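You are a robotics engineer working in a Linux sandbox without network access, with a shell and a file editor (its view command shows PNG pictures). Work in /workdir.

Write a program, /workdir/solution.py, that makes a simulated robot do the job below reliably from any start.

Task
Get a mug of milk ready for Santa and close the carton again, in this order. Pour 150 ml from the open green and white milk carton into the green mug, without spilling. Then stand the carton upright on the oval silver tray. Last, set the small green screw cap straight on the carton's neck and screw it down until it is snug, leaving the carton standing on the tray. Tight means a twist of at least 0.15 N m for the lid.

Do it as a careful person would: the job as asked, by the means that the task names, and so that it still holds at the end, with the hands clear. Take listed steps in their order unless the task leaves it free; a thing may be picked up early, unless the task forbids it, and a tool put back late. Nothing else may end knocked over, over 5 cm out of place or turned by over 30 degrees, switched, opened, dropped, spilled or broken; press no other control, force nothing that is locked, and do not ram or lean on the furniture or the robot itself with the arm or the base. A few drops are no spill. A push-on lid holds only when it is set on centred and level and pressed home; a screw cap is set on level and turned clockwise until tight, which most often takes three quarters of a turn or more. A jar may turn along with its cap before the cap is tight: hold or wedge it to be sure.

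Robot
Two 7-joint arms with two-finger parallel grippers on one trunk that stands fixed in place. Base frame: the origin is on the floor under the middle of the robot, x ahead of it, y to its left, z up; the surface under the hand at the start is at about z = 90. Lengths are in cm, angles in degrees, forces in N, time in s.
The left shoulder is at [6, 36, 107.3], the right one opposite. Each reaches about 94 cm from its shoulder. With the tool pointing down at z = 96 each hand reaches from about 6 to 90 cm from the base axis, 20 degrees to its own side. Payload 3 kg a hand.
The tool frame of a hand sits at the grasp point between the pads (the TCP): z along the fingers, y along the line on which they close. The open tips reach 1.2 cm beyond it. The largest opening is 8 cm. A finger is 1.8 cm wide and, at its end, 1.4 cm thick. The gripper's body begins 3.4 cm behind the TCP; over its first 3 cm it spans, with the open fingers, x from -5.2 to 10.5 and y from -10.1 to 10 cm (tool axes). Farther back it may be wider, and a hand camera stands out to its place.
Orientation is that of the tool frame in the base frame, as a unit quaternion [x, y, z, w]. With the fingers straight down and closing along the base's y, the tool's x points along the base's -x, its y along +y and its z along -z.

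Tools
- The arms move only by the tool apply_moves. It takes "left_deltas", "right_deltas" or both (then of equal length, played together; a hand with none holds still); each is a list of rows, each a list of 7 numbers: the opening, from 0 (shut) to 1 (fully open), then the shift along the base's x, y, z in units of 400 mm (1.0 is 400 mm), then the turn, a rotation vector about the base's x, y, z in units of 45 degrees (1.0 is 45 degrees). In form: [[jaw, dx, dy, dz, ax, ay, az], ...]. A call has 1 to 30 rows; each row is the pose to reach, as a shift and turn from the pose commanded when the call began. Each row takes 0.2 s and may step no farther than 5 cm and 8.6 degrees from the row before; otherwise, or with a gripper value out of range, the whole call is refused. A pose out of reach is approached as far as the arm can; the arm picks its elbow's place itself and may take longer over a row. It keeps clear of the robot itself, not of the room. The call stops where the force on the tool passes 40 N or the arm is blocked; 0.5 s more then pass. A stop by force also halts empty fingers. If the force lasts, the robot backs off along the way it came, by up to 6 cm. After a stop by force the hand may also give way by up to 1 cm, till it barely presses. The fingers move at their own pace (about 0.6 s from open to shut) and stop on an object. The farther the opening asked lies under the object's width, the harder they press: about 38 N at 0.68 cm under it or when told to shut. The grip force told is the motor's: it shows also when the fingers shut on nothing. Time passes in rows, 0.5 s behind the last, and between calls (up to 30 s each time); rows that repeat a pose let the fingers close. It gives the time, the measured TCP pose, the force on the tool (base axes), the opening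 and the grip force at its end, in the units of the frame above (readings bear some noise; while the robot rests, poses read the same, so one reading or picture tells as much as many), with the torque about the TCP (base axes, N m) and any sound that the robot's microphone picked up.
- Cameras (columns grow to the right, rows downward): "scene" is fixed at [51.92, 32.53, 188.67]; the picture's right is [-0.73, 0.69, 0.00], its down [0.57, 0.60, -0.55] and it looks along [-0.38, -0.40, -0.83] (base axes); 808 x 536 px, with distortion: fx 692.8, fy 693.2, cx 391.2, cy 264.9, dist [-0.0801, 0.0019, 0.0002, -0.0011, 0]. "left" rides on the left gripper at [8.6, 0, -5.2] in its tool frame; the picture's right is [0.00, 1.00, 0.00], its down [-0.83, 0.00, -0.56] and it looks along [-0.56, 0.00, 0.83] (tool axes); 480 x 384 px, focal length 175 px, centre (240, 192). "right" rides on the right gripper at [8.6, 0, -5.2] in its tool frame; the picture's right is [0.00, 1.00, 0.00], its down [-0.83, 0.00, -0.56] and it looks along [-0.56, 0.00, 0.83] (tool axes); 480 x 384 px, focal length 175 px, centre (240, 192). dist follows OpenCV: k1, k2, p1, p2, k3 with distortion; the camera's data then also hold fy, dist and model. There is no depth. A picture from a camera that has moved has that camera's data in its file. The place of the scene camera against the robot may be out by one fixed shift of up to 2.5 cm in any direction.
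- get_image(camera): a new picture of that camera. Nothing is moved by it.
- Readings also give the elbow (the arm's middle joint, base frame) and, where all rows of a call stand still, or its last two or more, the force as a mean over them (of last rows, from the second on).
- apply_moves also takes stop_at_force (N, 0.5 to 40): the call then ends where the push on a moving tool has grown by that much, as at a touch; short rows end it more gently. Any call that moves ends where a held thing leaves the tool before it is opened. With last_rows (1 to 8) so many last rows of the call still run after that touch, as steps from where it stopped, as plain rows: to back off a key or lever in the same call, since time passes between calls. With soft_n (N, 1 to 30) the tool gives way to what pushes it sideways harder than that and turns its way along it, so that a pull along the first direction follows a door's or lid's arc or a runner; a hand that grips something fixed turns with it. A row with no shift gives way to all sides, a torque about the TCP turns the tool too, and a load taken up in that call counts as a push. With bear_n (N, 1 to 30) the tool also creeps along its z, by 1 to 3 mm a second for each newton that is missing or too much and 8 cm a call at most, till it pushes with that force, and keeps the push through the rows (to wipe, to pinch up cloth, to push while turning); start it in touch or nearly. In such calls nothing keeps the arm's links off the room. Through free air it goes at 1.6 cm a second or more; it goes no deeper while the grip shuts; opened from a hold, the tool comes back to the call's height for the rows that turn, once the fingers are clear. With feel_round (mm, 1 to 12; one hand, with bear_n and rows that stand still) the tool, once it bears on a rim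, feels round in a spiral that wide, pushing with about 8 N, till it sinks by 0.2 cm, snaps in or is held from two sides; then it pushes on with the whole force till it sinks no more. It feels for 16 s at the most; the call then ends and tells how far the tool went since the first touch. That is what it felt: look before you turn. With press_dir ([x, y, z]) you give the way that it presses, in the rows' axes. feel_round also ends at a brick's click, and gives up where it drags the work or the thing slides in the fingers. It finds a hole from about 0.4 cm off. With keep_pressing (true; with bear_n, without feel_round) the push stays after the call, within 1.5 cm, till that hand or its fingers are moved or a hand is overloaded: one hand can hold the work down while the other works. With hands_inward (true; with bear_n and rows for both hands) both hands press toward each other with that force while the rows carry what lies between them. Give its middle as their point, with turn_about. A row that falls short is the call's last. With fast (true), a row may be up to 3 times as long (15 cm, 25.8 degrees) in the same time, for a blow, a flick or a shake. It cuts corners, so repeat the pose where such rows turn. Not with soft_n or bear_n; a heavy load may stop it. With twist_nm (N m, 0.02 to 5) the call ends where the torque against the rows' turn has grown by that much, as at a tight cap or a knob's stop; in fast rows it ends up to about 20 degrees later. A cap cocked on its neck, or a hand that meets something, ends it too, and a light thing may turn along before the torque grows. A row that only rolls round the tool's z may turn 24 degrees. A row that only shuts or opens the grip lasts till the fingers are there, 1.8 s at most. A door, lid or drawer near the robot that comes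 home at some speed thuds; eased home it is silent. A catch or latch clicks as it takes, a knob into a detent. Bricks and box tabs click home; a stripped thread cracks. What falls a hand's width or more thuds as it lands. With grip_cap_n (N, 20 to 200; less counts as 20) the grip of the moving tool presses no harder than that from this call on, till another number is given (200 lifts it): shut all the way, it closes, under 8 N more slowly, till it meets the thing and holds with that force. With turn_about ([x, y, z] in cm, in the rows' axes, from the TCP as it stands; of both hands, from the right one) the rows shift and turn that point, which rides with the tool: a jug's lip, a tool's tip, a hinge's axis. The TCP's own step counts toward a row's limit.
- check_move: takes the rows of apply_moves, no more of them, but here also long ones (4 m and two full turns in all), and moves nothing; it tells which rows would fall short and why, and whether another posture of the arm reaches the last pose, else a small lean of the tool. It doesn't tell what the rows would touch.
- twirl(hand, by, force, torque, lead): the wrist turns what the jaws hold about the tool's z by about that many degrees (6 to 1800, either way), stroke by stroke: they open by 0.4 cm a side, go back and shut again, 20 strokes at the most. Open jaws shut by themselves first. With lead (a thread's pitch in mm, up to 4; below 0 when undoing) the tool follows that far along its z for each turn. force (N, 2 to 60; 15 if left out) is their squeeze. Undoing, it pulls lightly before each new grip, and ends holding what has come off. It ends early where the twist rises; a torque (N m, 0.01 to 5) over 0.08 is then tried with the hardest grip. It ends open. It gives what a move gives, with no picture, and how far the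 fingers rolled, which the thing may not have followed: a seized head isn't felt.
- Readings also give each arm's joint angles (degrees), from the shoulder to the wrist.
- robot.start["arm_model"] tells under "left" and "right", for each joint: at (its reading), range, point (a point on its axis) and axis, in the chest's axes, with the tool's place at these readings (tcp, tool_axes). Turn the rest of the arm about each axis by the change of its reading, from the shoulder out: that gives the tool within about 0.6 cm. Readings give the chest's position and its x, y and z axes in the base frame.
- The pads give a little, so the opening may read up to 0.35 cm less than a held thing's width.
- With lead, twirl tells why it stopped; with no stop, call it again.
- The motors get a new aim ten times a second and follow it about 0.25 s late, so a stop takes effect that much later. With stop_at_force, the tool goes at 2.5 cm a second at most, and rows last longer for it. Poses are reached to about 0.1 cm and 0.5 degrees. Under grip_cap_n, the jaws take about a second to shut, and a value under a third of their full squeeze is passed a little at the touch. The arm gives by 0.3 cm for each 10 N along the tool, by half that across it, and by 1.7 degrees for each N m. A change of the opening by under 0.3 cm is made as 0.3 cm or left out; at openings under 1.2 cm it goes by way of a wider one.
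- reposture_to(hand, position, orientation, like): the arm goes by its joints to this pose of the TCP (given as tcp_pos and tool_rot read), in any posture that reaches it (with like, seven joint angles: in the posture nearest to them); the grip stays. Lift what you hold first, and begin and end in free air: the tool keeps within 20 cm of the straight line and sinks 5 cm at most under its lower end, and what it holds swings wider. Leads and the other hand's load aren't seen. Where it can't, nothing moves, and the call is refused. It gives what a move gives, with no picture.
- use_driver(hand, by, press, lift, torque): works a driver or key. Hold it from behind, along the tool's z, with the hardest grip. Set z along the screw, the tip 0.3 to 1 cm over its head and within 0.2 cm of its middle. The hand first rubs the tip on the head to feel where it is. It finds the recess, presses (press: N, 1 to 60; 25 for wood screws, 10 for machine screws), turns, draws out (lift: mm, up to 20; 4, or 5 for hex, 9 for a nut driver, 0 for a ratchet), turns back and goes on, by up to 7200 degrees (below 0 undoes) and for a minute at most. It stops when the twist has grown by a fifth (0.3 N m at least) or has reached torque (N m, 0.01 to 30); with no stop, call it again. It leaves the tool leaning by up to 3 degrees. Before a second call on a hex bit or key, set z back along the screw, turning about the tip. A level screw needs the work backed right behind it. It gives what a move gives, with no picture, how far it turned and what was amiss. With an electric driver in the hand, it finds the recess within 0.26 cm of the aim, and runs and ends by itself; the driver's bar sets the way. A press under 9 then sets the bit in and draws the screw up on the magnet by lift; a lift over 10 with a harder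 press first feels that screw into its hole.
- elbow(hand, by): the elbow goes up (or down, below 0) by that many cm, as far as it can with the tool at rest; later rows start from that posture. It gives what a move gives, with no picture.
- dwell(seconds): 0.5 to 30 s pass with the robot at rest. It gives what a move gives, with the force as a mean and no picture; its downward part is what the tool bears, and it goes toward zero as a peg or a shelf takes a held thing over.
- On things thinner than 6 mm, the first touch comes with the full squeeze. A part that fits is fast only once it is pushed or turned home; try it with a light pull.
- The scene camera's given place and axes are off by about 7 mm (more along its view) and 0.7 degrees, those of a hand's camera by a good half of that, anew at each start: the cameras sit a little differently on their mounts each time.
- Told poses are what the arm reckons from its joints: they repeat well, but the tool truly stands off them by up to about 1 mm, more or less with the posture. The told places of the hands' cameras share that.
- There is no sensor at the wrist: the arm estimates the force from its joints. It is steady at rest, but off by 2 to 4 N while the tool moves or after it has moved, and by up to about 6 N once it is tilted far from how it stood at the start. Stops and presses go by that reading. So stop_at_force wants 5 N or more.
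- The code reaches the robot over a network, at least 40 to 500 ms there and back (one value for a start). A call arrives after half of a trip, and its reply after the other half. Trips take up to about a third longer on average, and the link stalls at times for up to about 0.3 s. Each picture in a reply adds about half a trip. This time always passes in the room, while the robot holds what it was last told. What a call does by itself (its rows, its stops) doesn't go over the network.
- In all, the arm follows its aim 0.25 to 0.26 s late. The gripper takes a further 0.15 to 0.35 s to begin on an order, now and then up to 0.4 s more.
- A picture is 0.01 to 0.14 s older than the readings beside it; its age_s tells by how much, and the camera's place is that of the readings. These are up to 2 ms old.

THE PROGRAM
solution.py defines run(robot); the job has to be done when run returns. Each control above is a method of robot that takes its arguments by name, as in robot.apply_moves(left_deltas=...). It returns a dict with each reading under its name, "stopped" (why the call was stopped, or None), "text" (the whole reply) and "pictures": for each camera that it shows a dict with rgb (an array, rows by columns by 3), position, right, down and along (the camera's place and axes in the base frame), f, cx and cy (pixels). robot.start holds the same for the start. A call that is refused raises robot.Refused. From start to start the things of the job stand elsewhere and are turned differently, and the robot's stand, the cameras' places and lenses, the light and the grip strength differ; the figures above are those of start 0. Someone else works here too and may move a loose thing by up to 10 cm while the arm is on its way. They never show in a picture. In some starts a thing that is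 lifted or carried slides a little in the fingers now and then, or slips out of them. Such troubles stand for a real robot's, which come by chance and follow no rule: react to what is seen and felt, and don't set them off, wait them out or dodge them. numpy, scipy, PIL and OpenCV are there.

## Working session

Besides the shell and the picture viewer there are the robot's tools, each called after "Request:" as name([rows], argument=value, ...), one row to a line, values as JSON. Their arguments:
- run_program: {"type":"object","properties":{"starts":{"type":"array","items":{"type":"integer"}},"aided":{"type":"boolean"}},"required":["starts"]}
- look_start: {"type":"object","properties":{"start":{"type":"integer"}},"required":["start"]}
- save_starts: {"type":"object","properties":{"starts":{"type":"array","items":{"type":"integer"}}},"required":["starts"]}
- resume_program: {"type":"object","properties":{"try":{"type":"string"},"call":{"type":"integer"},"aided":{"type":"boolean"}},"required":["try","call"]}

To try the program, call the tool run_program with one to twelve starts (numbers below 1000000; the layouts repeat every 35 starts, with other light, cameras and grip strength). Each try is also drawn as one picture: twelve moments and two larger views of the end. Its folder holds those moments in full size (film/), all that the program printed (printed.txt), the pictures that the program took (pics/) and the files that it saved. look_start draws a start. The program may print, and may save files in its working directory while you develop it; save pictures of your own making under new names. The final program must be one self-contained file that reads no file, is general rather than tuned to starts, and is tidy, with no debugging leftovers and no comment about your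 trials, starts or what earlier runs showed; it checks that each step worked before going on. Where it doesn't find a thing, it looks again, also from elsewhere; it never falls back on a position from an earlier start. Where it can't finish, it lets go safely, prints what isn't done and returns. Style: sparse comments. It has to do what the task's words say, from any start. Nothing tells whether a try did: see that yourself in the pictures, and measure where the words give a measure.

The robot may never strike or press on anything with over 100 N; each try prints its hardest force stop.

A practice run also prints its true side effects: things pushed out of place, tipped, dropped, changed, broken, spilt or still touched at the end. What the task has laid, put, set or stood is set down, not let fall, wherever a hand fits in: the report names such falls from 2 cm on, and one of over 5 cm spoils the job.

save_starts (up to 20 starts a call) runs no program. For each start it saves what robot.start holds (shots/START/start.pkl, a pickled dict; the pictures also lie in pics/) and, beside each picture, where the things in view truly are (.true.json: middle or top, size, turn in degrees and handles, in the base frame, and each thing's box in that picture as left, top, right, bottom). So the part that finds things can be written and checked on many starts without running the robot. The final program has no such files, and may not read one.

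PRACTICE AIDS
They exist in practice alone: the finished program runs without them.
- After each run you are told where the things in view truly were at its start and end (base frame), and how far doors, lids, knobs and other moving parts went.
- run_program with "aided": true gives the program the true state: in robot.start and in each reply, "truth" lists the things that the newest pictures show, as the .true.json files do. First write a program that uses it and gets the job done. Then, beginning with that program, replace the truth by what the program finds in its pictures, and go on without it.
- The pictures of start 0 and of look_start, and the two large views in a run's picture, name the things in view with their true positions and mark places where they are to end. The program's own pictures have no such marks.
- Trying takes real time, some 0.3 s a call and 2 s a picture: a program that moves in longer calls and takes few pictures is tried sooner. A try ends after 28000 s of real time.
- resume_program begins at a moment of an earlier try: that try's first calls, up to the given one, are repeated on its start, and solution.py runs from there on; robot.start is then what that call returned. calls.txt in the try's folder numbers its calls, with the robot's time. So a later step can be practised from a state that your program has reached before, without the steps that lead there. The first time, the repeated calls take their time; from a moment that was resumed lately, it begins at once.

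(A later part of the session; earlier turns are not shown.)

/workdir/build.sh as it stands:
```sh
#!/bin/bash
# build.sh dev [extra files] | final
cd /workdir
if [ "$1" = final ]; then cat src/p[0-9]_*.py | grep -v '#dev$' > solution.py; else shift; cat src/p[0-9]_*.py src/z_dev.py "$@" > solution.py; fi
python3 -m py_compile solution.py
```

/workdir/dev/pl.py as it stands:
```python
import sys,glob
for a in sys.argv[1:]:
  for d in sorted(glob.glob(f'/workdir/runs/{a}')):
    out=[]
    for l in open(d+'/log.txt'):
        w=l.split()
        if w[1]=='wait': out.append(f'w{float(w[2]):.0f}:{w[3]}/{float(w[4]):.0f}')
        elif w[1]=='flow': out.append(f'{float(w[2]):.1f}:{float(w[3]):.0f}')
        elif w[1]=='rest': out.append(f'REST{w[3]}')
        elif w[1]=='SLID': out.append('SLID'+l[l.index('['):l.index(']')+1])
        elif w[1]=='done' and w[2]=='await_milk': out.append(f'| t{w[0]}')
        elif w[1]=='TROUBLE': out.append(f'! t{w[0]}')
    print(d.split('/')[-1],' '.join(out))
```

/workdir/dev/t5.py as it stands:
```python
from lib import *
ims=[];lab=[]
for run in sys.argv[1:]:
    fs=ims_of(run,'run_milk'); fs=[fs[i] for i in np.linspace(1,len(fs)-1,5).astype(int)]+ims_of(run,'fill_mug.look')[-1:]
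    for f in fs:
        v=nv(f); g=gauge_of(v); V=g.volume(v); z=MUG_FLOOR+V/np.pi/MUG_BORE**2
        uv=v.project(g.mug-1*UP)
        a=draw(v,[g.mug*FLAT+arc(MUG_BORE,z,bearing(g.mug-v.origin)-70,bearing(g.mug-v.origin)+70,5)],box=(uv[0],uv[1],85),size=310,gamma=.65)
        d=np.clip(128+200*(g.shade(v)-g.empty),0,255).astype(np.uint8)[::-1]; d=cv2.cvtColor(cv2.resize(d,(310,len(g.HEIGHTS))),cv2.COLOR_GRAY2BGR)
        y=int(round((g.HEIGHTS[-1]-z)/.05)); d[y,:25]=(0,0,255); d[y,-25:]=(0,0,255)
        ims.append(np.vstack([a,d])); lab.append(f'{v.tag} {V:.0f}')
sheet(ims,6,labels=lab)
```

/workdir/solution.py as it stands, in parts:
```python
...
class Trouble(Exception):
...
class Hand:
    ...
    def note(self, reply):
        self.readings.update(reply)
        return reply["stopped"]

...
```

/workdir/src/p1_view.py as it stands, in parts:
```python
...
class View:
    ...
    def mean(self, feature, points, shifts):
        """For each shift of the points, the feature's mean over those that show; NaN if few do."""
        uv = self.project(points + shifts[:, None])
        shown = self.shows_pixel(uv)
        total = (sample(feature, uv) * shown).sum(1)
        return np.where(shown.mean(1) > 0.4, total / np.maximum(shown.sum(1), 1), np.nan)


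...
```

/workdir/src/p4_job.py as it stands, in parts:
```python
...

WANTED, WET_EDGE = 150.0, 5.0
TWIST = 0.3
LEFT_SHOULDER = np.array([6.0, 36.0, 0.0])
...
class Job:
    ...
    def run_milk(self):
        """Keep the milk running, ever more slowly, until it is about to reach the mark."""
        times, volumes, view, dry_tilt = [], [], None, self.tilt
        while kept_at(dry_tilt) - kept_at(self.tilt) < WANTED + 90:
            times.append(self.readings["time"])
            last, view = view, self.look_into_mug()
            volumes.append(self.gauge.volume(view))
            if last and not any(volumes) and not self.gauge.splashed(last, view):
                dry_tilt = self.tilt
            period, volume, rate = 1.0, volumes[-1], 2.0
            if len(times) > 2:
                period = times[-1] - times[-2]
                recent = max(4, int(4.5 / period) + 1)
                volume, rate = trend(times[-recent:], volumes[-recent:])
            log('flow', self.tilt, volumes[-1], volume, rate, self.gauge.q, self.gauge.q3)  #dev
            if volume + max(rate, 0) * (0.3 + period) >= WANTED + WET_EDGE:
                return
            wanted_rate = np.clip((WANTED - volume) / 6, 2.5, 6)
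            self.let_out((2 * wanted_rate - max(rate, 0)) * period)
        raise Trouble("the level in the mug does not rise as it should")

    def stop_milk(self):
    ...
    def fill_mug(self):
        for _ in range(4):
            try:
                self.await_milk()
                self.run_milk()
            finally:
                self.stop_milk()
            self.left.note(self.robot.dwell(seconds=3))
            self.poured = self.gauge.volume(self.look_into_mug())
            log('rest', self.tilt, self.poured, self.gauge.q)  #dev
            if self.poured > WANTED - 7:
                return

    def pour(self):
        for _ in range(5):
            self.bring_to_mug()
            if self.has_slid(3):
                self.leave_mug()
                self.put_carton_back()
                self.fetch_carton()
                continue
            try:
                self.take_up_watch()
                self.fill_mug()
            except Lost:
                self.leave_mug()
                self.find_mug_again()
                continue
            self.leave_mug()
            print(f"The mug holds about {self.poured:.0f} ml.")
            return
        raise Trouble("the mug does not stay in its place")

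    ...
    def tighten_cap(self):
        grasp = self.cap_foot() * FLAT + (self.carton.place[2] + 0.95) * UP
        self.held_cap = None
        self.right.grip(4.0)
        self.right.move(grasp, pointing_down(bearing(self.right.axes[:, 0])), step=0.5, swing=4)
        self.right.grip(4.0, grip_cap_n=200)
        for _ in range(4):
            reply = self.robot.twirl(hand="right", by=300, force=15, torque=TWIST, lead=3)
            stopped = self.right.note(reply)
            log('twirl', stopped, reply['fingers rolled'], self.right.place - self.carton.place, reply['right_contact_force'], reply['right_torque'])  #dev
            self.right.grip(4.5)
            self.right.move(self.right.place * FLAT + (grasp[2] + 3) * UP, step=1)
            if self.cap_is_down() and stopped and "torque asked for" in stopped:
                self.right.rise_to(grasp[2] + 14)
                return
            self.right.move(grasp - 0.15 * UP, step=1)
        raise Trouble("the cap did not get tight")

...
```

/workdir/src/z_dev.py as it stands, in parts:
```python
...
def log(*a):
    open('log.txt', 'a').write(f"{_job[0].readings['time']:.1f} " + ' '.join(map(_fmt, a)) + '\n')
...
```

Request:
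run_program(starts=[300,303,305,308,312,313,314,315,316,317,318,319])

```text
start 300: the program ran to its end; ended at 263 s after 211 calls; force stops 0; side effects: none; picture: runs/051_start300/film.png
truly, at the start (base frame, cm): milk carton middle [29.2, -15.0, 101.6], turned 155.0 degrees; mug middle [26.9, 13.8, 94.7], turned -176.0 degrees; silver tray middle [27.4, -43.8, 91.7], turned -80.0 degrees; table lamp middle [29.9, -64.8, 107.5], turned -90.0 degrees; berry sprig middle [40.9, -18.5, 92.7], turned -80.0 degrees; lid middle [26.0, -23.0, 90.5], turned -90.0 degrees; fir garland middle [58.2, -50.2, 103.3], turned -90.0 degrees
truly, at the end (base frame, cm): milk carton middle [26.9, -41.3, 103.6], turned 170.0 degrees; mug middle [26.9, 13.8, 94.7], turned -176.0 degrees; silver tray middle [27.4, -43.8, 91.7], turned -80.0 degrees; lid middle [26.9, -41.3, 115.1], turned -53.0 degrees; berry sprig middle [40.9, -18.5, 92.7], turned -80.0 degrees; table lamp middle [29.9, -64.8, 107.5], turned -90.0 degrees; left sideboard drawer middle [42.2, -3.6, 76.1], slid to 0.0 (shut 0.0, open 34.0)
truly, parts that move: left sideboard drawer slides from 0 (shut) to 340 (open) mm: 0 at the start, 0 to 0 on the way, 0 at the end
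The mug holds about 163 ml.
Done.

start 303: the program ran to its end; ended at 227 s after 204 calls; force stops 0; side effects: none; picture: runs/051_start303/film.png
truly, at the start (base frame, cm): milk carton middle [25.9, -9.6, 101.6], turned 136.0 degrees; mug middle [33.4, 18.4, 94.7], turned -173.0 degrees; silver tray middle [27.4, -38.8, 91.7], turned -80.0 degrees; table lamp middle [29.9, -59.8, 107.5], turned -90.0 degrees; fir garland middle [58.2, -45.2, 103.3], turned -90.0 degrees; berry sprig middle [40.9, -13.5, 92.7], turned -80.0 degrees; lid middle [26.0, -18.0, 90.5], turned -90.0 degrees
truly, at the end (base frame, cm): milk carton middle [27.0, -36.1, 103.6], turned 170.0 degrees; mug middle [33.4, 18.4, 94.7], turned -173.0 degrees; silver tray middle [27.4, -38.8, 91.7], turned -80.0 degrees; lid middle [27.0, -36.1, 115.0], turned -40.0 degrees; berry sprig middle [40.9, -13.5, 92.7], turned -80.0 degrees; table lamp middle [29.9, -59.8, 107.5], turned -90.0 degrees; left sideboard drawer middle [42.2, 1.4, 76.1], slid to 0.0 (shut 0.0, open 34.0)
truly, parts that move: left sideboard drawer slides from 0 (shut) to 340 (open) mm: 0 at the start, 0 to 0 on the way, 0 at the end; wide sideboard drawer slides from 0 (shut) to 340 (open) mm: 0 at the start, 0 to 0 on the way, 0 at the end
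The mug holds about 148 ml.
Done.

start 305: the program ran to its end; ended at 293 s after 172 calls; force stops 0; side effects: none; picture: runs/051_start305/film.png
truly, at the start (base frame, cm): milk carton middle [32.5, -13.5, 101.6], turned 53.0 degrees; mug middle [35.9, 1.2, 94.7], turned 17.0 degrees; silver tray middle [32.4, -43.8, 91.7], turned -80.0 degrees; table lamp middle [34.9, -64.8, 107.5], turned -90.0 degrees; fir garland middle [63.2, -50.2, 103.3], turned -90.0 degrees; berry sprig middle [45.9, -18.5, 92.7], turned -80.0 degrees
truly, at the end (base frame, cm): milk carton middle [31.7, -41.7, 103.6], turned 80.0 degrees; mug middle [35.9, 1.2, 94.7], turned 17.0 degrees; silver tray middle [32.4, -43.8, 91.7], turned -80.0 degrees; lid middle [31.7, -41.7, 115.0], turned -54.0 degrees; berry sprig middle [45.9, -18.5, 92.7], turned -80.0 degrees; table lamp middle [34.9, -64.8, 107.5], turned -90.0 degrees; left sideboard drawer middle [47.2, -3.6, 76.1], slid to 0.0 (shut 0.0, open 34.0)
truly, parts that move: left sideboard drawer slides from 0 (shut) to 340 (open) mm: 0 at the start, 0 to 0 on the way, 0 at the end
The mug holds about 150 ml.
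Done.

start 308: the program ran to its end; ended at 284 s after 238 calls; force stops 0; side effects: none; picture: runs/051_start308/film.png
truly, at the start (base frame, cm): milk carton middle [27.7, -4.4, 101.6], turned 124.0 degrees; mug middle [32.1, 18.7, 94.7], turned 138.0 degrees; silver tray middle [27.4, -33.8, 91.7], turned -80.0 degrees; fir garland middle [58.2, -40.2, 103.3], turned -90.0 degrees; table lamp middle [29.9, -54.8, 107.5], turned -90.0 degrees
truly, at the end (base frame, cm): milk carton middle [27.1, -31.4, 103.6], turned 171.0 degrees; mug middle [38.9, 19.3, 94.7], turned 126.0 degrees; silver tray middle [27.4, -33.8, 91.7], turned -80.0 degrees; lid middle [27.1, -31.4, 115.0], turned -54.0 degrees; berry sprig middle [40.9, -8.5, 92.7], turned -80.0 degrees; table lamp middle [29.9, -54.8, 107.5], turned -90.0 degrees
truly, parts that move: left sideboard drawer slides from 0 (shut) to 340 (open) mm: 0 at the start, 0 to 0 on the way, 0 at the end
The mug holds about 153 ml.
Done.

start 312: the program ran to its end; ended at 303 s after 183 calls; force stops 0; side effects: none; picture: runs/051_start312/film.png
truly, at the start (base frame, cm): milk carton middle [26.8, -5.6, 101.6], turned 106.0 degrees; mug middle [26.8, 10.3, 94.7], turned 76.0 degrees; silver tray middle [27.4, -43.8, 91.7], turned -80.0 degrees; table lamp middle [29.9, -64.8, 107.5], turned -90.0 degrees; berry sprig middle [40.9, -18.5, 92.7], turned -80.0 degrees
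truly, at the end (base frame, cm): milk carton middle [27.1, -41.4, 103.6], turned 80.0 degrees; mug middle [26.8, 10.3, 94.7], turned 76.0 degrees; silver tray middle [27.4, -43.8, 91.7], turned -80.0 degrees; lid middle [27.1, -41.4, 115.0], turned -40.0 degrees; berry sprig middle [40.9, -18.5, 92.7], turned -80.0 degrees; table lamp middle [29.9, -64.8, 107.5], turned -90.0 degrees; left sideboard drawer middle [42.2, -3.6, 76.1], slid to 0.0 (shut 0.0, open 34.0)
truly, parts that move: left sideboard drawer slides from 0 (shut) to 340 (open) mm: 0 at the start, 0 to 0 on the way, 0 at the end; wide sideboard drawer slides from 0 (shut) to 340 (open) mm: 0 at the start, 0 to 0 on the way, 0 at the end
The mug holds about 148 ml.
Done.

start 313: the program ran to its end; ended at 264 s after 200 calls; force stops 0; side effects: none; picture: runs/051_start313/film.png
truly, at the start (base frame, cm): milk carton middle [26.5, -9.1, 101.6], turned 23.0 degrees; mug middle [26.1, 8.8, 94.7], turned 23.0 degrees; silver tray middle [27.4, -38.8, 91.7], turned -80.0 degrees; table lamp middle [29.9, -59.8, 107.5], turned -90.0 degrees; fir garland middle [58.2, -45.2, 103.3], turned -90.0 degrees; berry sprig middle [40.9, -13.5, 92.7], turned -80.0 degrees
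truly, at the end (base frame, cm): milk carton middle [26.7, -36.3, 103.6], turned 80.0 degrees; mug middle [26.1, 8.8, 94.7], turned 23.0 degrees; silver tray middle [27.4, -38.8, 91.7], turned -80.0 degrees; lid middle [26.7, -36.3, 115.0], turned -39.0 degrees; berry sprig middle [40.9, -13.5, 92.7], turned -80.0 degrees; table lamp middle [29.9, -59.8, 107.5], turned -90.0 degrees; left sideboard drawer middle [42.2, 1.4, 76.1], slid to 0.0 (shut 0.0, open 34.0)
truly, parts that move: left sideboard drawer slides from 0 (shut) to 340 (open) mm: 0 at the start, 0 to 0 on the way, 0 at the end; wide sideboard drawer slides from 0 (shut) to 340 (open) mm: 0 at the start, 0 to 0 on the way, 0 at the end
The mug holds about 146 ml.
Done.

start 314: the program ran to its end; ended at 252 s after 184 calls; force stops 0; side effects: none; picture: runs/051_start314/film.png
truly, at the start (base frame, cm): milk carton middle [30.0, -8.0, 101.6], turned -90.0 degrees; mug middle [28.7, 10.4, 94.7], turned -43.0 degrees; silver tray middle [27.4, -38.8, 91.7], turned -80.0 degrees; fir garland middle [58.2, -45.2, 103.3], turned -90.0 degrees; table lamp middle [29.9, -59.8, 107.5], turned -90.0 degrees; berry sprig middle [40.9, -13.5, 92.7], turned -80.0 degrees
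truly, at the end (base frame, cm): milk carton middle [26.7, -36.7, 103.6], turned -100.0 degrees; mug middle [28.7, 10.4, 94.7], turned -43.0 degrees; silver tray middle [27.4, -38.8, 91.7], turned -80.0 degrees; lid middle [26.7, -36.7, 115.0], turned -55.0 degrees; berry sprig middle [40.9, -13.5, 92.7], turned -80.0 degrees; table lamp middle [29.9, -59.8, 107.5], turned -90.0 degrees; left sideboard drawer middle [42.2, 1.4, 76.1], slid to 0.0 (shut 0.0, open 34.0)
truly, parts that move: left sideboard drawer slides from 0 (shut) to 340 (open) mm: 0 at the start, 0 to 0 on the way, 0 at the end; wide sideboard drawer slides from 0 (shut) to 340 (open) mm: 0 at the start, 0 to 0 on the way, 0 at the end
The mug holds about 144 ml.
Done.

start 315: the program ran to its end; ended at 240 s after 187 calls; force stops 0; side effects: none; picture: runs/051_start315/film.png
truly, at the start (base frame, cm): milk carton middle [29.7, -10.9, 101.6], turned 177.0 degrees; mug middle [25.9, 17.8, 94.7], turned 55.0 degrees; silver tray middle [27.4, -38.8, 91.7], turned -80.0 degrees; fir garland middle [58.2, -45.2, 103.3], turned -90.0 degrees; table lamp middle [29.9, -59.8, 107.5], turned -90.0 degrees
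truly, at the end (base frame, cm): milk carton middle [26.8, -36.2, 103.6], turned 170.0 degrees; mug middle [25.9, 17.8, 94.7], turned 55.0 degrees; silver tray middle [27.4, -38.8, 91.7], turned -80.0 degrees; lid middle [26.8, -36.2, 115.0], turned -54.0 degrees; berry sprig middle [40.9, -13.5, 92.7], turned -80.0 degrees; table lamp middle [29.9, -59.8, 107.5], turned -90.0 degrees; left sideboard drawer middle [42.2, 1.4, 76.1], slid to 0.0 (shut 0.0, open 34.0)
truly, parts that move: left sideboard drawer slides from 0 (shut) to 340 (open) mm: 0 at the start, 0 to 0 on the way, 0 at the end; wide sideboard drawer slides from 0 (shut) to 340 (open) mm: 0 at the start, 0 to 0 on the way, 0 at the end
The mug holds about 146 ml.
Done.

start 316: the program ran to its end; ended at 245 s after 201 calls; force stops 0; side effects: none; picture: runs/051_start316/film.png
truly, at the start (base frame, cm): milk carton middle [34.2, -10.2, 101.6], turned -178.0 degrees; mug middle [32.9, 6.2, 94.7], turned -98.0 degrees; silver tray middle [32.4, -43.8, 91.7], turned -80.0 degrees; table lamp middle [34.9, -64.8, 107.5], turned -90.0 degrees; fir garland middle [63.2, -50.2, 103.3], turned -90.0 degrees; berry sprig middle [45.9, -18.5, 92.7], turned -80.0 degrees
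truly, at the end (base frame, cm): milk carton middle [32.1, -41.2, 103.6], turned 170.0 degrees; mug middle [32.9, 6.2, 94.7], turned -98.0 degrees; silver tray middle [32.4, -43.8, 91.7], turned -80.0 degrees; lid middle [32.1, -41.2, 115.0], turned -54.0 degrees; berry sprig middle [45.9, -18.5, 92.7], turned -80.0 degrees; table lamp middle [34.9, -64.8, 107.5], turned -90.0 degrees; left sideboard drawer middle [47.2, -3.6, 76.1], slid to 0.0 (shut 0.0, open 34.0)
truly, parts that move: left sideboard drawer slides from 0 (shut) to 340 (open) mm: 0 at the start, 0 to 0 on the way, 0 at the end; wide sideboard drawer slides from 0 (shut) to 340 (open) mm: 0 at the start, 0 to 0 on the way, 0 at the end
The mug holds about 163 ml.
Done.

start 317: the program ran to its end; ended at 251 s after 195 calls; force stops 0; side effects: none; picture: runs/051_start317/film.png
truly, at the start (base frame, cm): milk carton middle [29.0, -1.3, 101.6], turned -6.0 degrees; mug middle [29.0, 16.4, 94.7], turned 119.0 degrees; silver tray middle [27.4, -38.8, 91.7], turned -80.0 degrees; berry sprig middle [40.9, -13.5, 92.7], turned -80.0 degrees; table lamp middle [29.9, -59.8, 107.5], turned -90.0 degrees
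truly, at the end (base frame, cm): milk carton middle [26.9, -36.3, 103.6], turned -10.0 degrees; mug middle [29.0, 16.4, 94.7], turned 119.0 degrees; silver tray middle [27.4, -38.8, 91.7], turned -80.0 degrees; lid middle [26.9, -36.3, 115.1], turned -39.0 degrees; berry sprig middle [40.9, -13.5, 92.7], turned -80.0 degrees; table lamp middle [29.9, -59.8, 107.5], turned -90.0 degrees; left sideboard drawer middle [42.2, 1.4, 76.1], slid to 0.0 (shut 0.0, open 34.0)
truly, parts that move: left sideboard drawer slides from 0 (shut) to 340 (open) mm: 0 at the start, 0 to 0 on the way, 0 at the end; wide sideboard drawer slides from 0 (shut) to 340 (open) mm: 0 at the start, 0 to 0 on the way, 0 at the end
The mug holds about 148 ml.
Done.

start 318: the program ran to its end; ended at 253 s after 210 calls; force stops 0; side effects: none; picture: runs/051_start318/film.png
truly, at the start (base frame, cm): milk carton middle [27.2, -7.6, 101.6], turned 101.0 degrees; mug middle [27.2, 13.1, 94.7], turned 39.0 degrees; silver tray middle [27.4, -38.8, 91.7], turned -80.0 degrees; table lamp middle [29.9, -59.8, 107.5], turned -90.0 degrees; berry sprig middle [40.9, -13.5, 92.7], turned -80.0 degrees
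truly, at the end (base frame, cm): milk carton middle [26.9, -36.5, 103.6], turned 81.0 degrees; mug middle [27.2, 13.1, 94.7], turned 39.0 degrees; silver tray middle [27.4, -38.8, 91.7], turned -80.0 degrees; lid middle [26.9, -36.5, 115.0], turned -55.0 degrees; berry sprig middle [40.9, -13.5, 92.7], turned -80.0 degrees; table lamp middle [29.9, -59.8, 107.5], turned -90.0 degrees; left sideboard drawer middle [42.2, 1.4, 76.1], slid to 0.0 (shut 0.0, open 34.0)
truly, parts that move: left sideboard drawer slides from 0 (shut) to 340 (open) mm: 0 at the start, 0 to 0 on the way, 0 at the end; wide sideboard drawer slides from 0 (shut) to 340 (open) mm: 0 at the start, 0 to 0 on the way, 0 at the end
The mug holds about 153 ml.
Done.

start 319: the program ran to its end; ended at 224 s after 194 calls; force stops 0; side effects: none; picture: runs/051_start319/film.png
truly, at the start (base frame, cm): milk carton middle [27.9, -7.6, 101.6], turned -14.0 degrees; mug middle [24.9, 11.6, 94.7], turned 84.0 degrees; silver tray middle [27.4, -38.8, 91.7], turned -80.0 degrees; table lamp middle [29.9, -59.8, 107.5], turned -90.0 degrees; fir garland middle [58.2, -45.2, 103.3], turned -90.0 degrees; berry sprig middle [40.9, -13.5, 92.7], turned -80.0 degrees
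truly, at the end (base frame, cm): milk carton middle [27.1, -35.9, 103.6], turned -9.0 degrees; mug middle [24.9, 11.6, 94.7], turned 84.0 degrees; silver tray middle [27.4, -38.8, 91.7], turned -80.0 degrees; lid middle [27.1, -35.9, 115.1], turned -54.0 degrees; berry sprig middle [40.9, -13.5, 92.7], turned -80.0 degrees; table lamp middle [29.9, -59.8, 107.5], turned -90.0 degrees; left sideboard drawer middle [42.2, 1.4, 76.1], slid to 0.0 (shut 0.0, open 34.0)
truly, parts that move: left sideboard drawer slides from 0 (shut) to 340 (open) mm: 0 at the start, 0 to 0 on the way, 0 at the end; wide sideboard drawer slides from 0 (shut) to 340 (open) mm: 0 at the start, 0 to 0 on the way, 0 at the end
The mug holds about 150 ml.
Done.
```

```bash
cd /workdir; python3 dev/res.py 051; python3 dev/pl.py '051_start*' | sed 's/ w[5-7][0-9]:[0-9.]*\/0//g'; cd dev; python3 t5.py 051_start300 051_start316 051_start314
```

```text
300 side-104/0 ml162.66 tray0.61 gap-0.06 tray0.66 room1.00 L0.80 L h-0.48/0 tw None 300.00 [0.03 0.04 0.69] (-1.40 0.20 -1.00) (300 h-0.78/0 twOK1 h-0.80/0
303 side-109/0 ml147.70 tray0.55 gap-0.05 tray0.58 room1.10 L0.84 L h-0.43/0 twOK252 h-0.76/1
305 side-85/6 ml149.57 tray0.70 gap0.01 tray0.71 room0.90 L0.79 L h-0.54/0 twOK253 h-0.82/0
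308 side-107/0 !take_up_watch Lost('the mug ..') side-108/0 ml153.31 tray0.52 gap0.07 tray0.48 room0.40 L0.75 L h-0.64/0 twOK258 h-0.92/0
312 slid[,7.06,-0.01,0.94] slid[6.18,0.02,1.17] side-99/0 slid[,5.8,-0.04,1.14] ml147.70 tray0.64 gap0.13 tray0.68 room1.00 L0.72 L h-0.43/0 twOK254 h-0.72/0
313 side-80/18 ml145.83 tray0.54 gap0.07 tray0.56 room1.00 L0.82 L h-0.40/0 twOK243 h-0.72/1
314 side-102/0 ml143.96 tray0.53 gap-0.03 tray0.59 room0.90 L0.74 L h-0.46/0 twOK232 h-0.74/0
315 slid[7.47,0.03,1.19] side-106/0 ml145.83 tray0.56 gap0.08 tray0.61 room0.90 L0.72 L h-0.60/0 twOK232 h-0.92/0
316 side-98/0 ml162.66 tray0.68 gap-0.08 tray0.76 room1.00 L0.64 L L h-0.58/0 twOK254 h-0.90/0
317 side-105/0 ml147.70 slid[,7.51,-0.01,1.27] tray0.56 gap-0.02 tray0.57 room1.10 L0.65 L h-0.42/0 twOK242 h-0.74/1
318 side-123/-21 ml153.31 tray0.55 gap-0.07 tray0.55 room1.00 L0.75 L h-0.44/0 twOK242 h-0.72/0
319 side-100/0 ml149.57 tray0.56 gap-0.07 tray0.60 room0.90 L0.79 L h-0.44/0 twOK232 h-0.72/1
051_start300 w80:0/0 w81:0/0 w82:0/0 w83:0/0 w84:0/0 w85:0/0 w87:0/0 w88:0/0 w89:0/0 w90:108/0 | t74.8 89.9:0 90.2:6 90.5:11 90.7:11 91.0:21 91.2:24 91.5:26 91.8:30 92.0:37 92.3:45 92.5:47 92.7:52 92.9:58 93.2:58 93.4:65 93.7:71 93.9:75 94.2:80 94.4:92 94.6:95 94.7:101 94.9:110 95.1:116 95.3:120 95.4:129 95.4:133 95.4:138 95.4:140 95.4:150 95.4:144 95.5:144 95.6:150 95.7:155 95.8:159 REST162.66
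051_start303 w80:0/0 w81:0/0 w82:0/0 w83:0/0 w84:0/0 w85:0/0 w87:0/0 w88:0/0 w89:0/0 w90:2208/0 | t69.3 89.9:0 90.2:9 90.5:11 90.7:17 90.9:24 91.0:28 91.2:19 91.4:34 91.5:43 91.7:45 91.9:54 92.1:49 92.2:62 92.4:60 92.6:64 92.8:73 92.9:79 93.1:88 93.2:93 93.3:93 93.4:99 93.6:103 93.7:108 93.9:114 94.1:116 94.2:116 94.4:120 94.6:127 94.7:129 94.8:136 94.8:136 94.8:146 94.8:148 REST147.70
051_start305 w80:0/0 w81:0/0 w82:0/0 w83:0/0 w84:0/0 w85:0/0 w87:0/0 w88:0/0 w89:1306/0 | t97.4 88.8:6 89.1:13 89.4:17 89.9:15 90.4:24 91.0:36 91.4:41 91.7:50 92.1:62 92.5:73 92.8:77 93.1:99 93.4:97 93.8:110 94.1:120 94.4:129 94.4:146 94.3:150 REST149.57
051_start308 ! t64.3 w80:0/0 w81:0/0 w82:0/0 w83:0/0 w84:0/0 w85:0/0 w87:0/0 w88:0/0 w89:0/0 w90:395/0 | t120.4 89.9:0 90.2:9 90.5:13 90.7:15 90.9:21 91.2:26 91.4:34 91.6:36 91.8:36 92.0:41 92.3:50 92.6:56 92.8:62 92.9:67 93.1:75 93.3:82 93.4:80 93.6:90 93.8:92 94.0:97 94.3:110 94.5:110 94.7:120 94.8:129 94.8:127 94.9:138 94.8:135 94.9:144 94.9:148 94.9:150 95.0:155 REST153.31
051_start312 SLID[ 7.06 -0.01  0.94] SLID[6.18 0.02 1.17] SLID[ 5.8  -0.04  1.14] w80:0/0 w81:0/0 w82:0/0 w83:0/0 w84:0/0 w85:0/0 w87:0/0 w88:86/0 | t117.8 87.7:0 88.0:0 88.3:0 88.9:7 89.5:9 90.1:19 90.5:26 91.0:39 91.3:50 91.6:58 91.9:71 92.2:75 92.6:93 92.9:103 93.2:108 93.5:116 93.8:123 94.1:135 94.2:150 REST147.70
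051_start313 w80:0/0 w81:0/0 w82:0/0 w83:0/0 w84:0/0 w85:0/0 w87:0/0 w88:0/0 w89:0/0 w90:0/0 w91:0/0 w92:1888/4 | t102.0 92.1:6 92.4:15 92.7:19 93.0:24 93.2:24 93.6:36 93.9:32 94.2:39 94.5:50 94.8:60 95.0:71 95.1:79 95.2:84 95.4:90 95.7:95 96.0:99 96.2:103 96.6:114 96.9:122 97.0:129 97.0:138 96.9:140 96.9:148 REST145.83
051_start314 w80:0/0 w81:0/0 w82:0/0 w83:0/0 w84:0/0 w85:0/0 w87:0/0 w88:0/0 w89:0/0 w90:0/0 w91:385/0 | t84.0 91.0:0 91.3:4 91.6:13 91.9:15 92.2:21 92.5:36 92.8:32 93.2:39 93.4:47 93.8:54 94.0:64 94.2:75 94.4:80 94.6:90 94.8:103 95.0:107 95.2:107 95.6:114 95.9:118 96.3:129 96.3:138 96.2:144 REST143.96
051_start315 SLID[7.47 0.03 1.19] w80:0/0 w81:0/0 w82:0/0 w83:0/0 w84:0/0 w85:0/0 w87:0/0 w88:655/0 | t74.6 87.7:0 88.0:0 88.3:0 88.8:9 89.1:13 89.4:17 89.7:21 90.0:26 90.3:36 90.6:43 90.8:50 91.0:64 91.2:56 91.4:75 91.6:73 91.8:79 92.1:88 92.3:92 92.5:97 92.8:99 93.0:110 93.2:120 93.4:122 93.5:129 93.5:138 93.5:146 93.4:144 REST145.83
051_start316 w80:0/0 w81:0/0 w82:0/0 w83:0/0 w84:0/0 w85:0/0 w87:0/0 w88:0/0 w89:664/0 | t74.9 88.8:0 89.1:0 89.4:13 89.6:19 89.9:26 90.1:30 90.3:28 90.5:37 90.8:45 91.1:43 91.4:49 91.7:56 91.9:71 92.1:75 92.3:84 92.4:92 92.6:99 92.7:103 92.9:110 93.1:120 93.2:118 93.4:125 93.5:133 93.6:136 93.6:144 93.6:146 93.6:146 93.6:150 93.7:150 93.8:151 94.0:153 REST162.66
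051_start317 w80:0/0 w81:0/0 w82:0/0 w83:0/0 w84:0/0 w85:0/0 w87:0/0 w88:0/0 w89:0/0 w90:0/0 w91:0/0 w92:2347/4 | t79.5 92.1:4 92.4:9 92.7:15 93.0:21 93.3:30 93.5:36 93.7:36 94.0:43 94.2:54 94.4:50 94.7:60 94.9:73 95.1:75 95.3:82 95.5:92 95.7:93 95.9:99 96.1:108 96.4:114 96.7:116 96.9:131 97.0:136 96.9:138 96.8:144 96.8:146 96.9:153 REST147.70 SLID[ 7.51 -0.01  1.27]
051_start318 w80:0/0 w81:0/0 w82:0/0 w83:0/0 w84:0/0 w85:0/0 w87:0/0 w88:0/0 w89:0/0 w90:0/0 w91:0/0 w92:21/0 w93:1514/9 | t93.8 93.2:6 93.5:13 93.8:19 94.1:24 94.3:30 94.5:34 94.7:39 95.0:41 95.2:56 95.5:62 95.6:64 95.8:69 96.0:79 96.2:90 96.4:93 96.5:99 96.7:97 97.0:108 97.3:118 97.5:118 97.8:129 97.8:138 97.7:136 97.6:142 97.6:148 97.6:148 97.7:153 REST153.31
051_start319 w80:0/0 w81:0/0 w82:0/0 w83:0/0 w84:0/0 w85:0/0 w87:0/0 w88:0/0 w89:0/0 w90:1688/6 | t69.5 89.9:0 90.2:21 90.5:21 90.5:28 90.6:28 90.8:37 91.0:45 91.1:45 91.3:50 91.5:54 91.7:65 91.9:64 92.1:75 92.3:75 92.5:84 92.7:84 92.9:93 93.1:101 93.2:99 93.4:108 93.6:114 93.8:120 93.9:123 93.9:133 94.0:138 93.9:142 93.9:142 93.9:150 REST149.57
```

View /workdir/v/a.png

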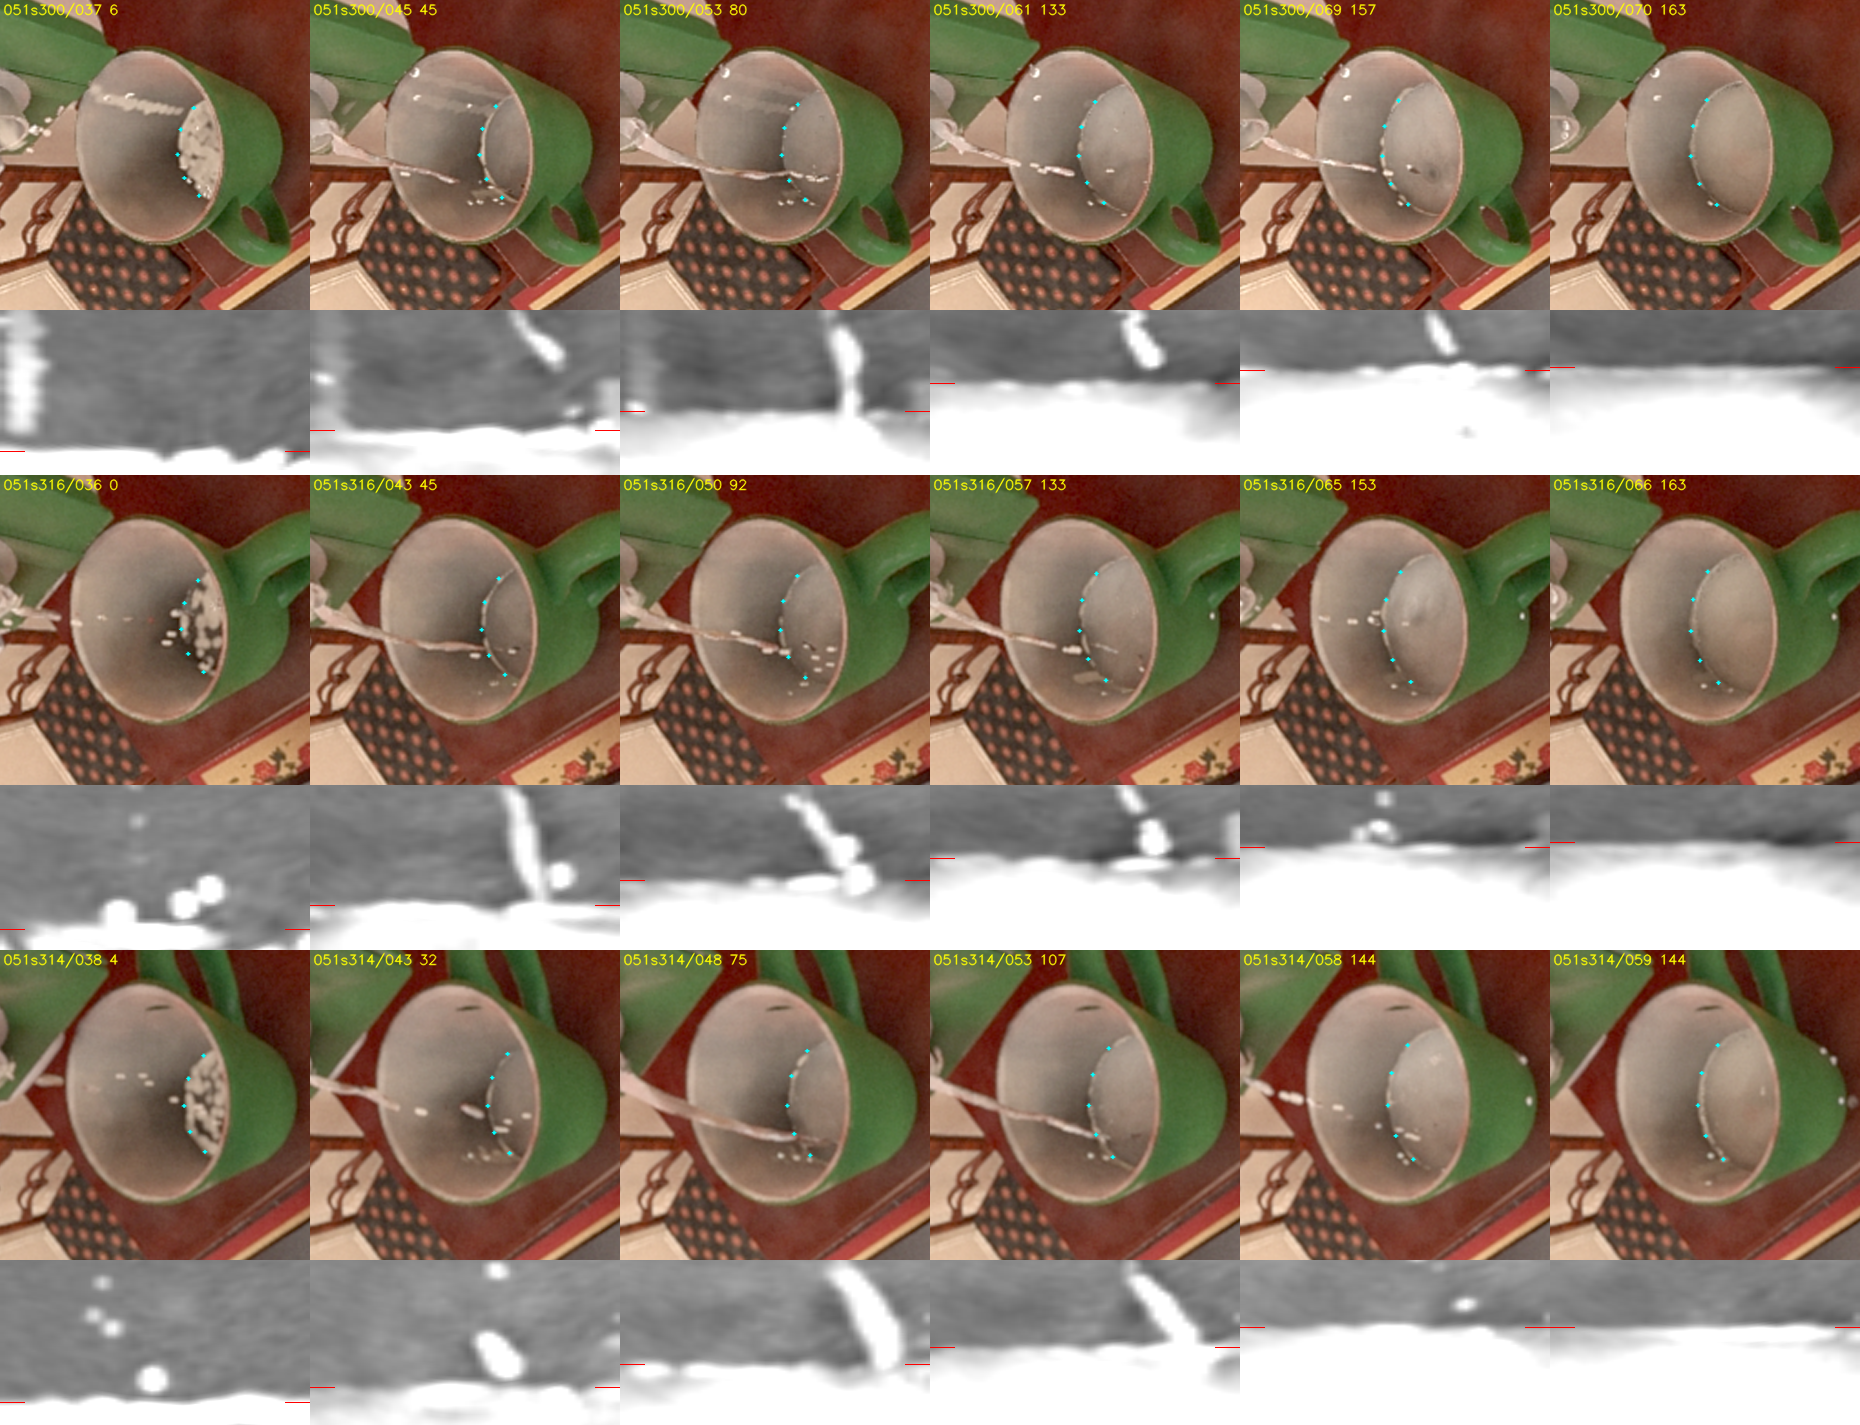

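```bash
cd /workdir; cat > dev/stop.py <<'E'
import sys,glob,numpy as np
np.set_printoptions(precision=2,suppress=True)
R=[]
for a in sys.argv[1:]:
  for d in sorted(glob.glob(f'/workdir/runs/{a}')):
    F=[]
    for l in open(d+'/log.txt'):
        w=l.split()
        if w[1]=='flow': F.append([float(w[0])]+[float(x) for x in w[2:6]])
        if w[1]=='rest' and len(F)>5:
            F=np.array(F); rest=float(w[3])
            if rest<130: break
            per=F[-1,0]-F[-2,0]; sel=F[:,0]>F[-1,0]-9; p=np.polyfit(F[sel,0]-F[-1,0],F[sel,2],1)
            R.append((per,F[-1,2],F[-1,3],F[-1,4],p[1],p[0],F[-1,1]-F[-3,1],rest)); print(d[-12:],np.array(R[-1]),round(rest-F[-1,3],1)); break
R=np.array(R); y=R[:,-1]
print('rest',y.mean(),y.std(),'minus last',(y-R[:,1]).mean(),(y-R[:,1]).std(),'minus trend',(y-R[:,2]).mean(),(y-R[:,2]).std(),'minus long',(y-R[:,4]).mean(),(y-R[:,4]).std())
for cols in([3],[6],[3,6],[0]):
    A=np.c_[np.ones(len(y)),R[:,cols]]; c=np.linalg.lstsq(A,y-R[:,2],rcond=None)[0]; print(cols,c,(A@c-y+R[:,2]).std())
E
python3 dev/stop.py '047_*' '051_*'
```

```text
047_start301 [  1.4  149.57 150.12   5.74 150.68   5.73   0.06 147.7 ] -2.4
047_start302 [  1.   157.05 155.83   5.92 154.36   5.05   0.03 153.31] -2.5
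047_start304 [  1.   142.09 147.23   6.08 145.15   5.36  -0.07 145.83] -1.4
047_start306 [  1.6  149.57 149.73   6.04 149.84   5.21  -0.08 149.57] -0.2
047_start307 [  0.9  145.83 152.48   8.31 146.6    5.61  -0.13 147.7 ] -4.8
047_start309 [  1.2  153.31 151.27   3.43 151.75   4.08   0.05 157.05] 5.8
047_start310 [  1.6  145.83 145.49   5.9  145.18   5.88   0.05 145.83] 0.3
047_start311 [  1.6  149.57 148.67   7.05 145.69   5.35   0.2  145.83] -2.8
051_start300 [  1.   158.92 158.92   4.21 157.04   2.75   0.21 162.66] 3.7
051_start303 [  0.8  147.7  148.97   5.5  146.63   4.63  -0.02 147.7 ] -1.3
051_start305 [  1.7  149.57 149.8    5.96 152.24   6.35  -0.01 149.57] -0.2
051_start308 [  1.   155.18 155.18   4.55 156.05   4.68   0.07 153.31] -1.9
051_start312 [  1.7  149.57 147.7    6.6  145.3    5.37   0.31 147.7 ] 0.0
051_start313 [  1.1  147.7  147.7    5.59 149.2    6.24  -0.15 145.83] -1.9
051_start314 [  1.3  143.96 145.92   7.04 141.6    4.86  -0.03 143.96] -2.0
051_start315 [  1.1  143.96 150.19   6.52 148.96   6.    -0.09 145.83] -4.4
051_start316 [  1.1  153.31 153.31   1.7  154.94   2.19   0.24 162.66] 9.3
051_start317 [  1.1  153.31 151.81   3.57 154.07   4.91   0.07 147.7 ] -4.1
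051_start318 [  1.1  153.31 153.31   3.92 155.16   4.52   0.12 153.31] 0.0
051_start319 [  0.9  149.57 150.27   4.67 151.63   5.78  -0.04 149.57] -0.7
rest 150.131 5.259323055299036 minus last 0.18700000000000044 3.233532279102839 minus trend -0.5639999999999986 3.3359517382600115 minus long 0.028776354257669823 3.3759406695413534
[3] [ 8.13 -1.6 ] 2.3311995051555163
[6] [-1.1  13.55] 2.8906075578202595
[3, 6] [ 6.63 -1.38  6.78] 2.2032456498518904
[0] [-1.27  0.58] 3.3319750229954654
```

```bash
cd /workdir; python3 - <<'E'
p='src/p4_job.py'; s=open(p).read()
s=s.replace("WANTED, WET_EDGE = 150.0, 5.0\n","WANTED, LEEWAY = 150.0, 8.0\n")
s=s.replace("""            if volume + max(rate, 0) * (0.3 + period) >= WANTED + WET_EDGE:
                return
            wanted_rate = np.clip((WANTED - volume) / 6, 2.5, 6)
""","""            wanted_rate = np.clip((WANTED - volume) / 6, 2.5, 6)
            if volume + wanted_rate * period >= WANTED:
                return
""")
s=s.replace("""            if self.poured > WANTED - 7:
                return
""","""            if self.poured > WANTED - LEEWAY:
                return
        raise Trouble(f"the mug holds only about {self.poured:.0f} ml")
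""")
s=s.replace("""            print(f"The mug holds about {self.poured:.0f} ml.")
""","""            excess = ", which is too much" if self.poured > WANTED + 2 * LEEWAY else ""
            print(f"The mug holds about {self.poured:.0f} ml{excess}.")
""")
s=s.replace("""            reply = self.robot.twirl(hand="right", by=300, force=15, torque=TWIST, lead=3)
            stopped = self.right.note(reply)
            log('twirl', stopped, reply['fingers rolled'], self.right.place - self.carton.place, reply['right_contact_force'], reply['right_torque'])  #dev
""","""            stopped = self.right.note(self.robot.twirl(hand="right", by=300, force=15, torque=TWIST, lead=3))
            log('twirl', stopped, self.readings['fingers rolled'], self.right.place - self.carton.place)  #dev
""")
open(p,'w').write(s)
E
./build.sh final; wc solution.py; awk 'length>120{print FILENAME": "FNR": "length}' solution.py; python3 -m pyflakes solution.py 2>&1 | head; grep -n "log(\|\.q\b\|\.q[0-9]" solution.py; python3 - <<'E'
import ast,re
src=open('/workdir/solution.py').read(); t=ast.parse(src)
names=[]
for n in ast.walk(t):
    if isinstance(n,(ast.FunctionDef,ast.ClassDef)): names.append(n.name)
for n in t.body:
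    if isinstance(n,ast.Assign):
        for x in ast.walk(n):
            if isinstance(x,ast.Name) and isinstance(x.ctx,ast.Store): names.append(x.id)
print('once',[n for n in names if len(re.findall(r'\b'+n+r'\b',src))<2])
for f in ast.walk(t):
    if isinstance(f,ast.FunctionDef):
        st={x.id for x in ast.walk(f) if isinstance(x,ast.Name) and isinstance(x.ctx,ast.Store)}|{a.arg for a in f.args.args}
        ld={x.id for x in ast.walk(f) if isinstance(x,ast.Name) and isinstance(x.ctx,ast.Load)}
        if st-ld-{'_'}: print(f.name,st-ld-{'_'})
at={x.attr for x in ast.walk(t) if isinstance(x,ast.Attribute) and isinstance(x.ctx,ast.Store)}-{x.attr for x in ast.walk(t) if isinstance(x,ast.Attribute) and isinstance(x.ctx,ast.Load)}
print('attrs',at)
E
```

```text
 1328  6670 55949 solution.py
solution.py: 482: 130
python3.13: No module named pyflakes
175:        return np.log(self.image.min(2) + 12)
179:        return np.log(self.image[..., 0] + 12)
519:    shifts, ungreen = grid((0, 0, 0.7), 0.02) - 0.3 * UP, np.log(view.image + 12) @ np.float32([0.5, -0.8, 0.5])
573:        return np.log(view.colours(self.wall).mean(2) + 10)
once ['run']
model {'view'}
attrs {'picture'}
```

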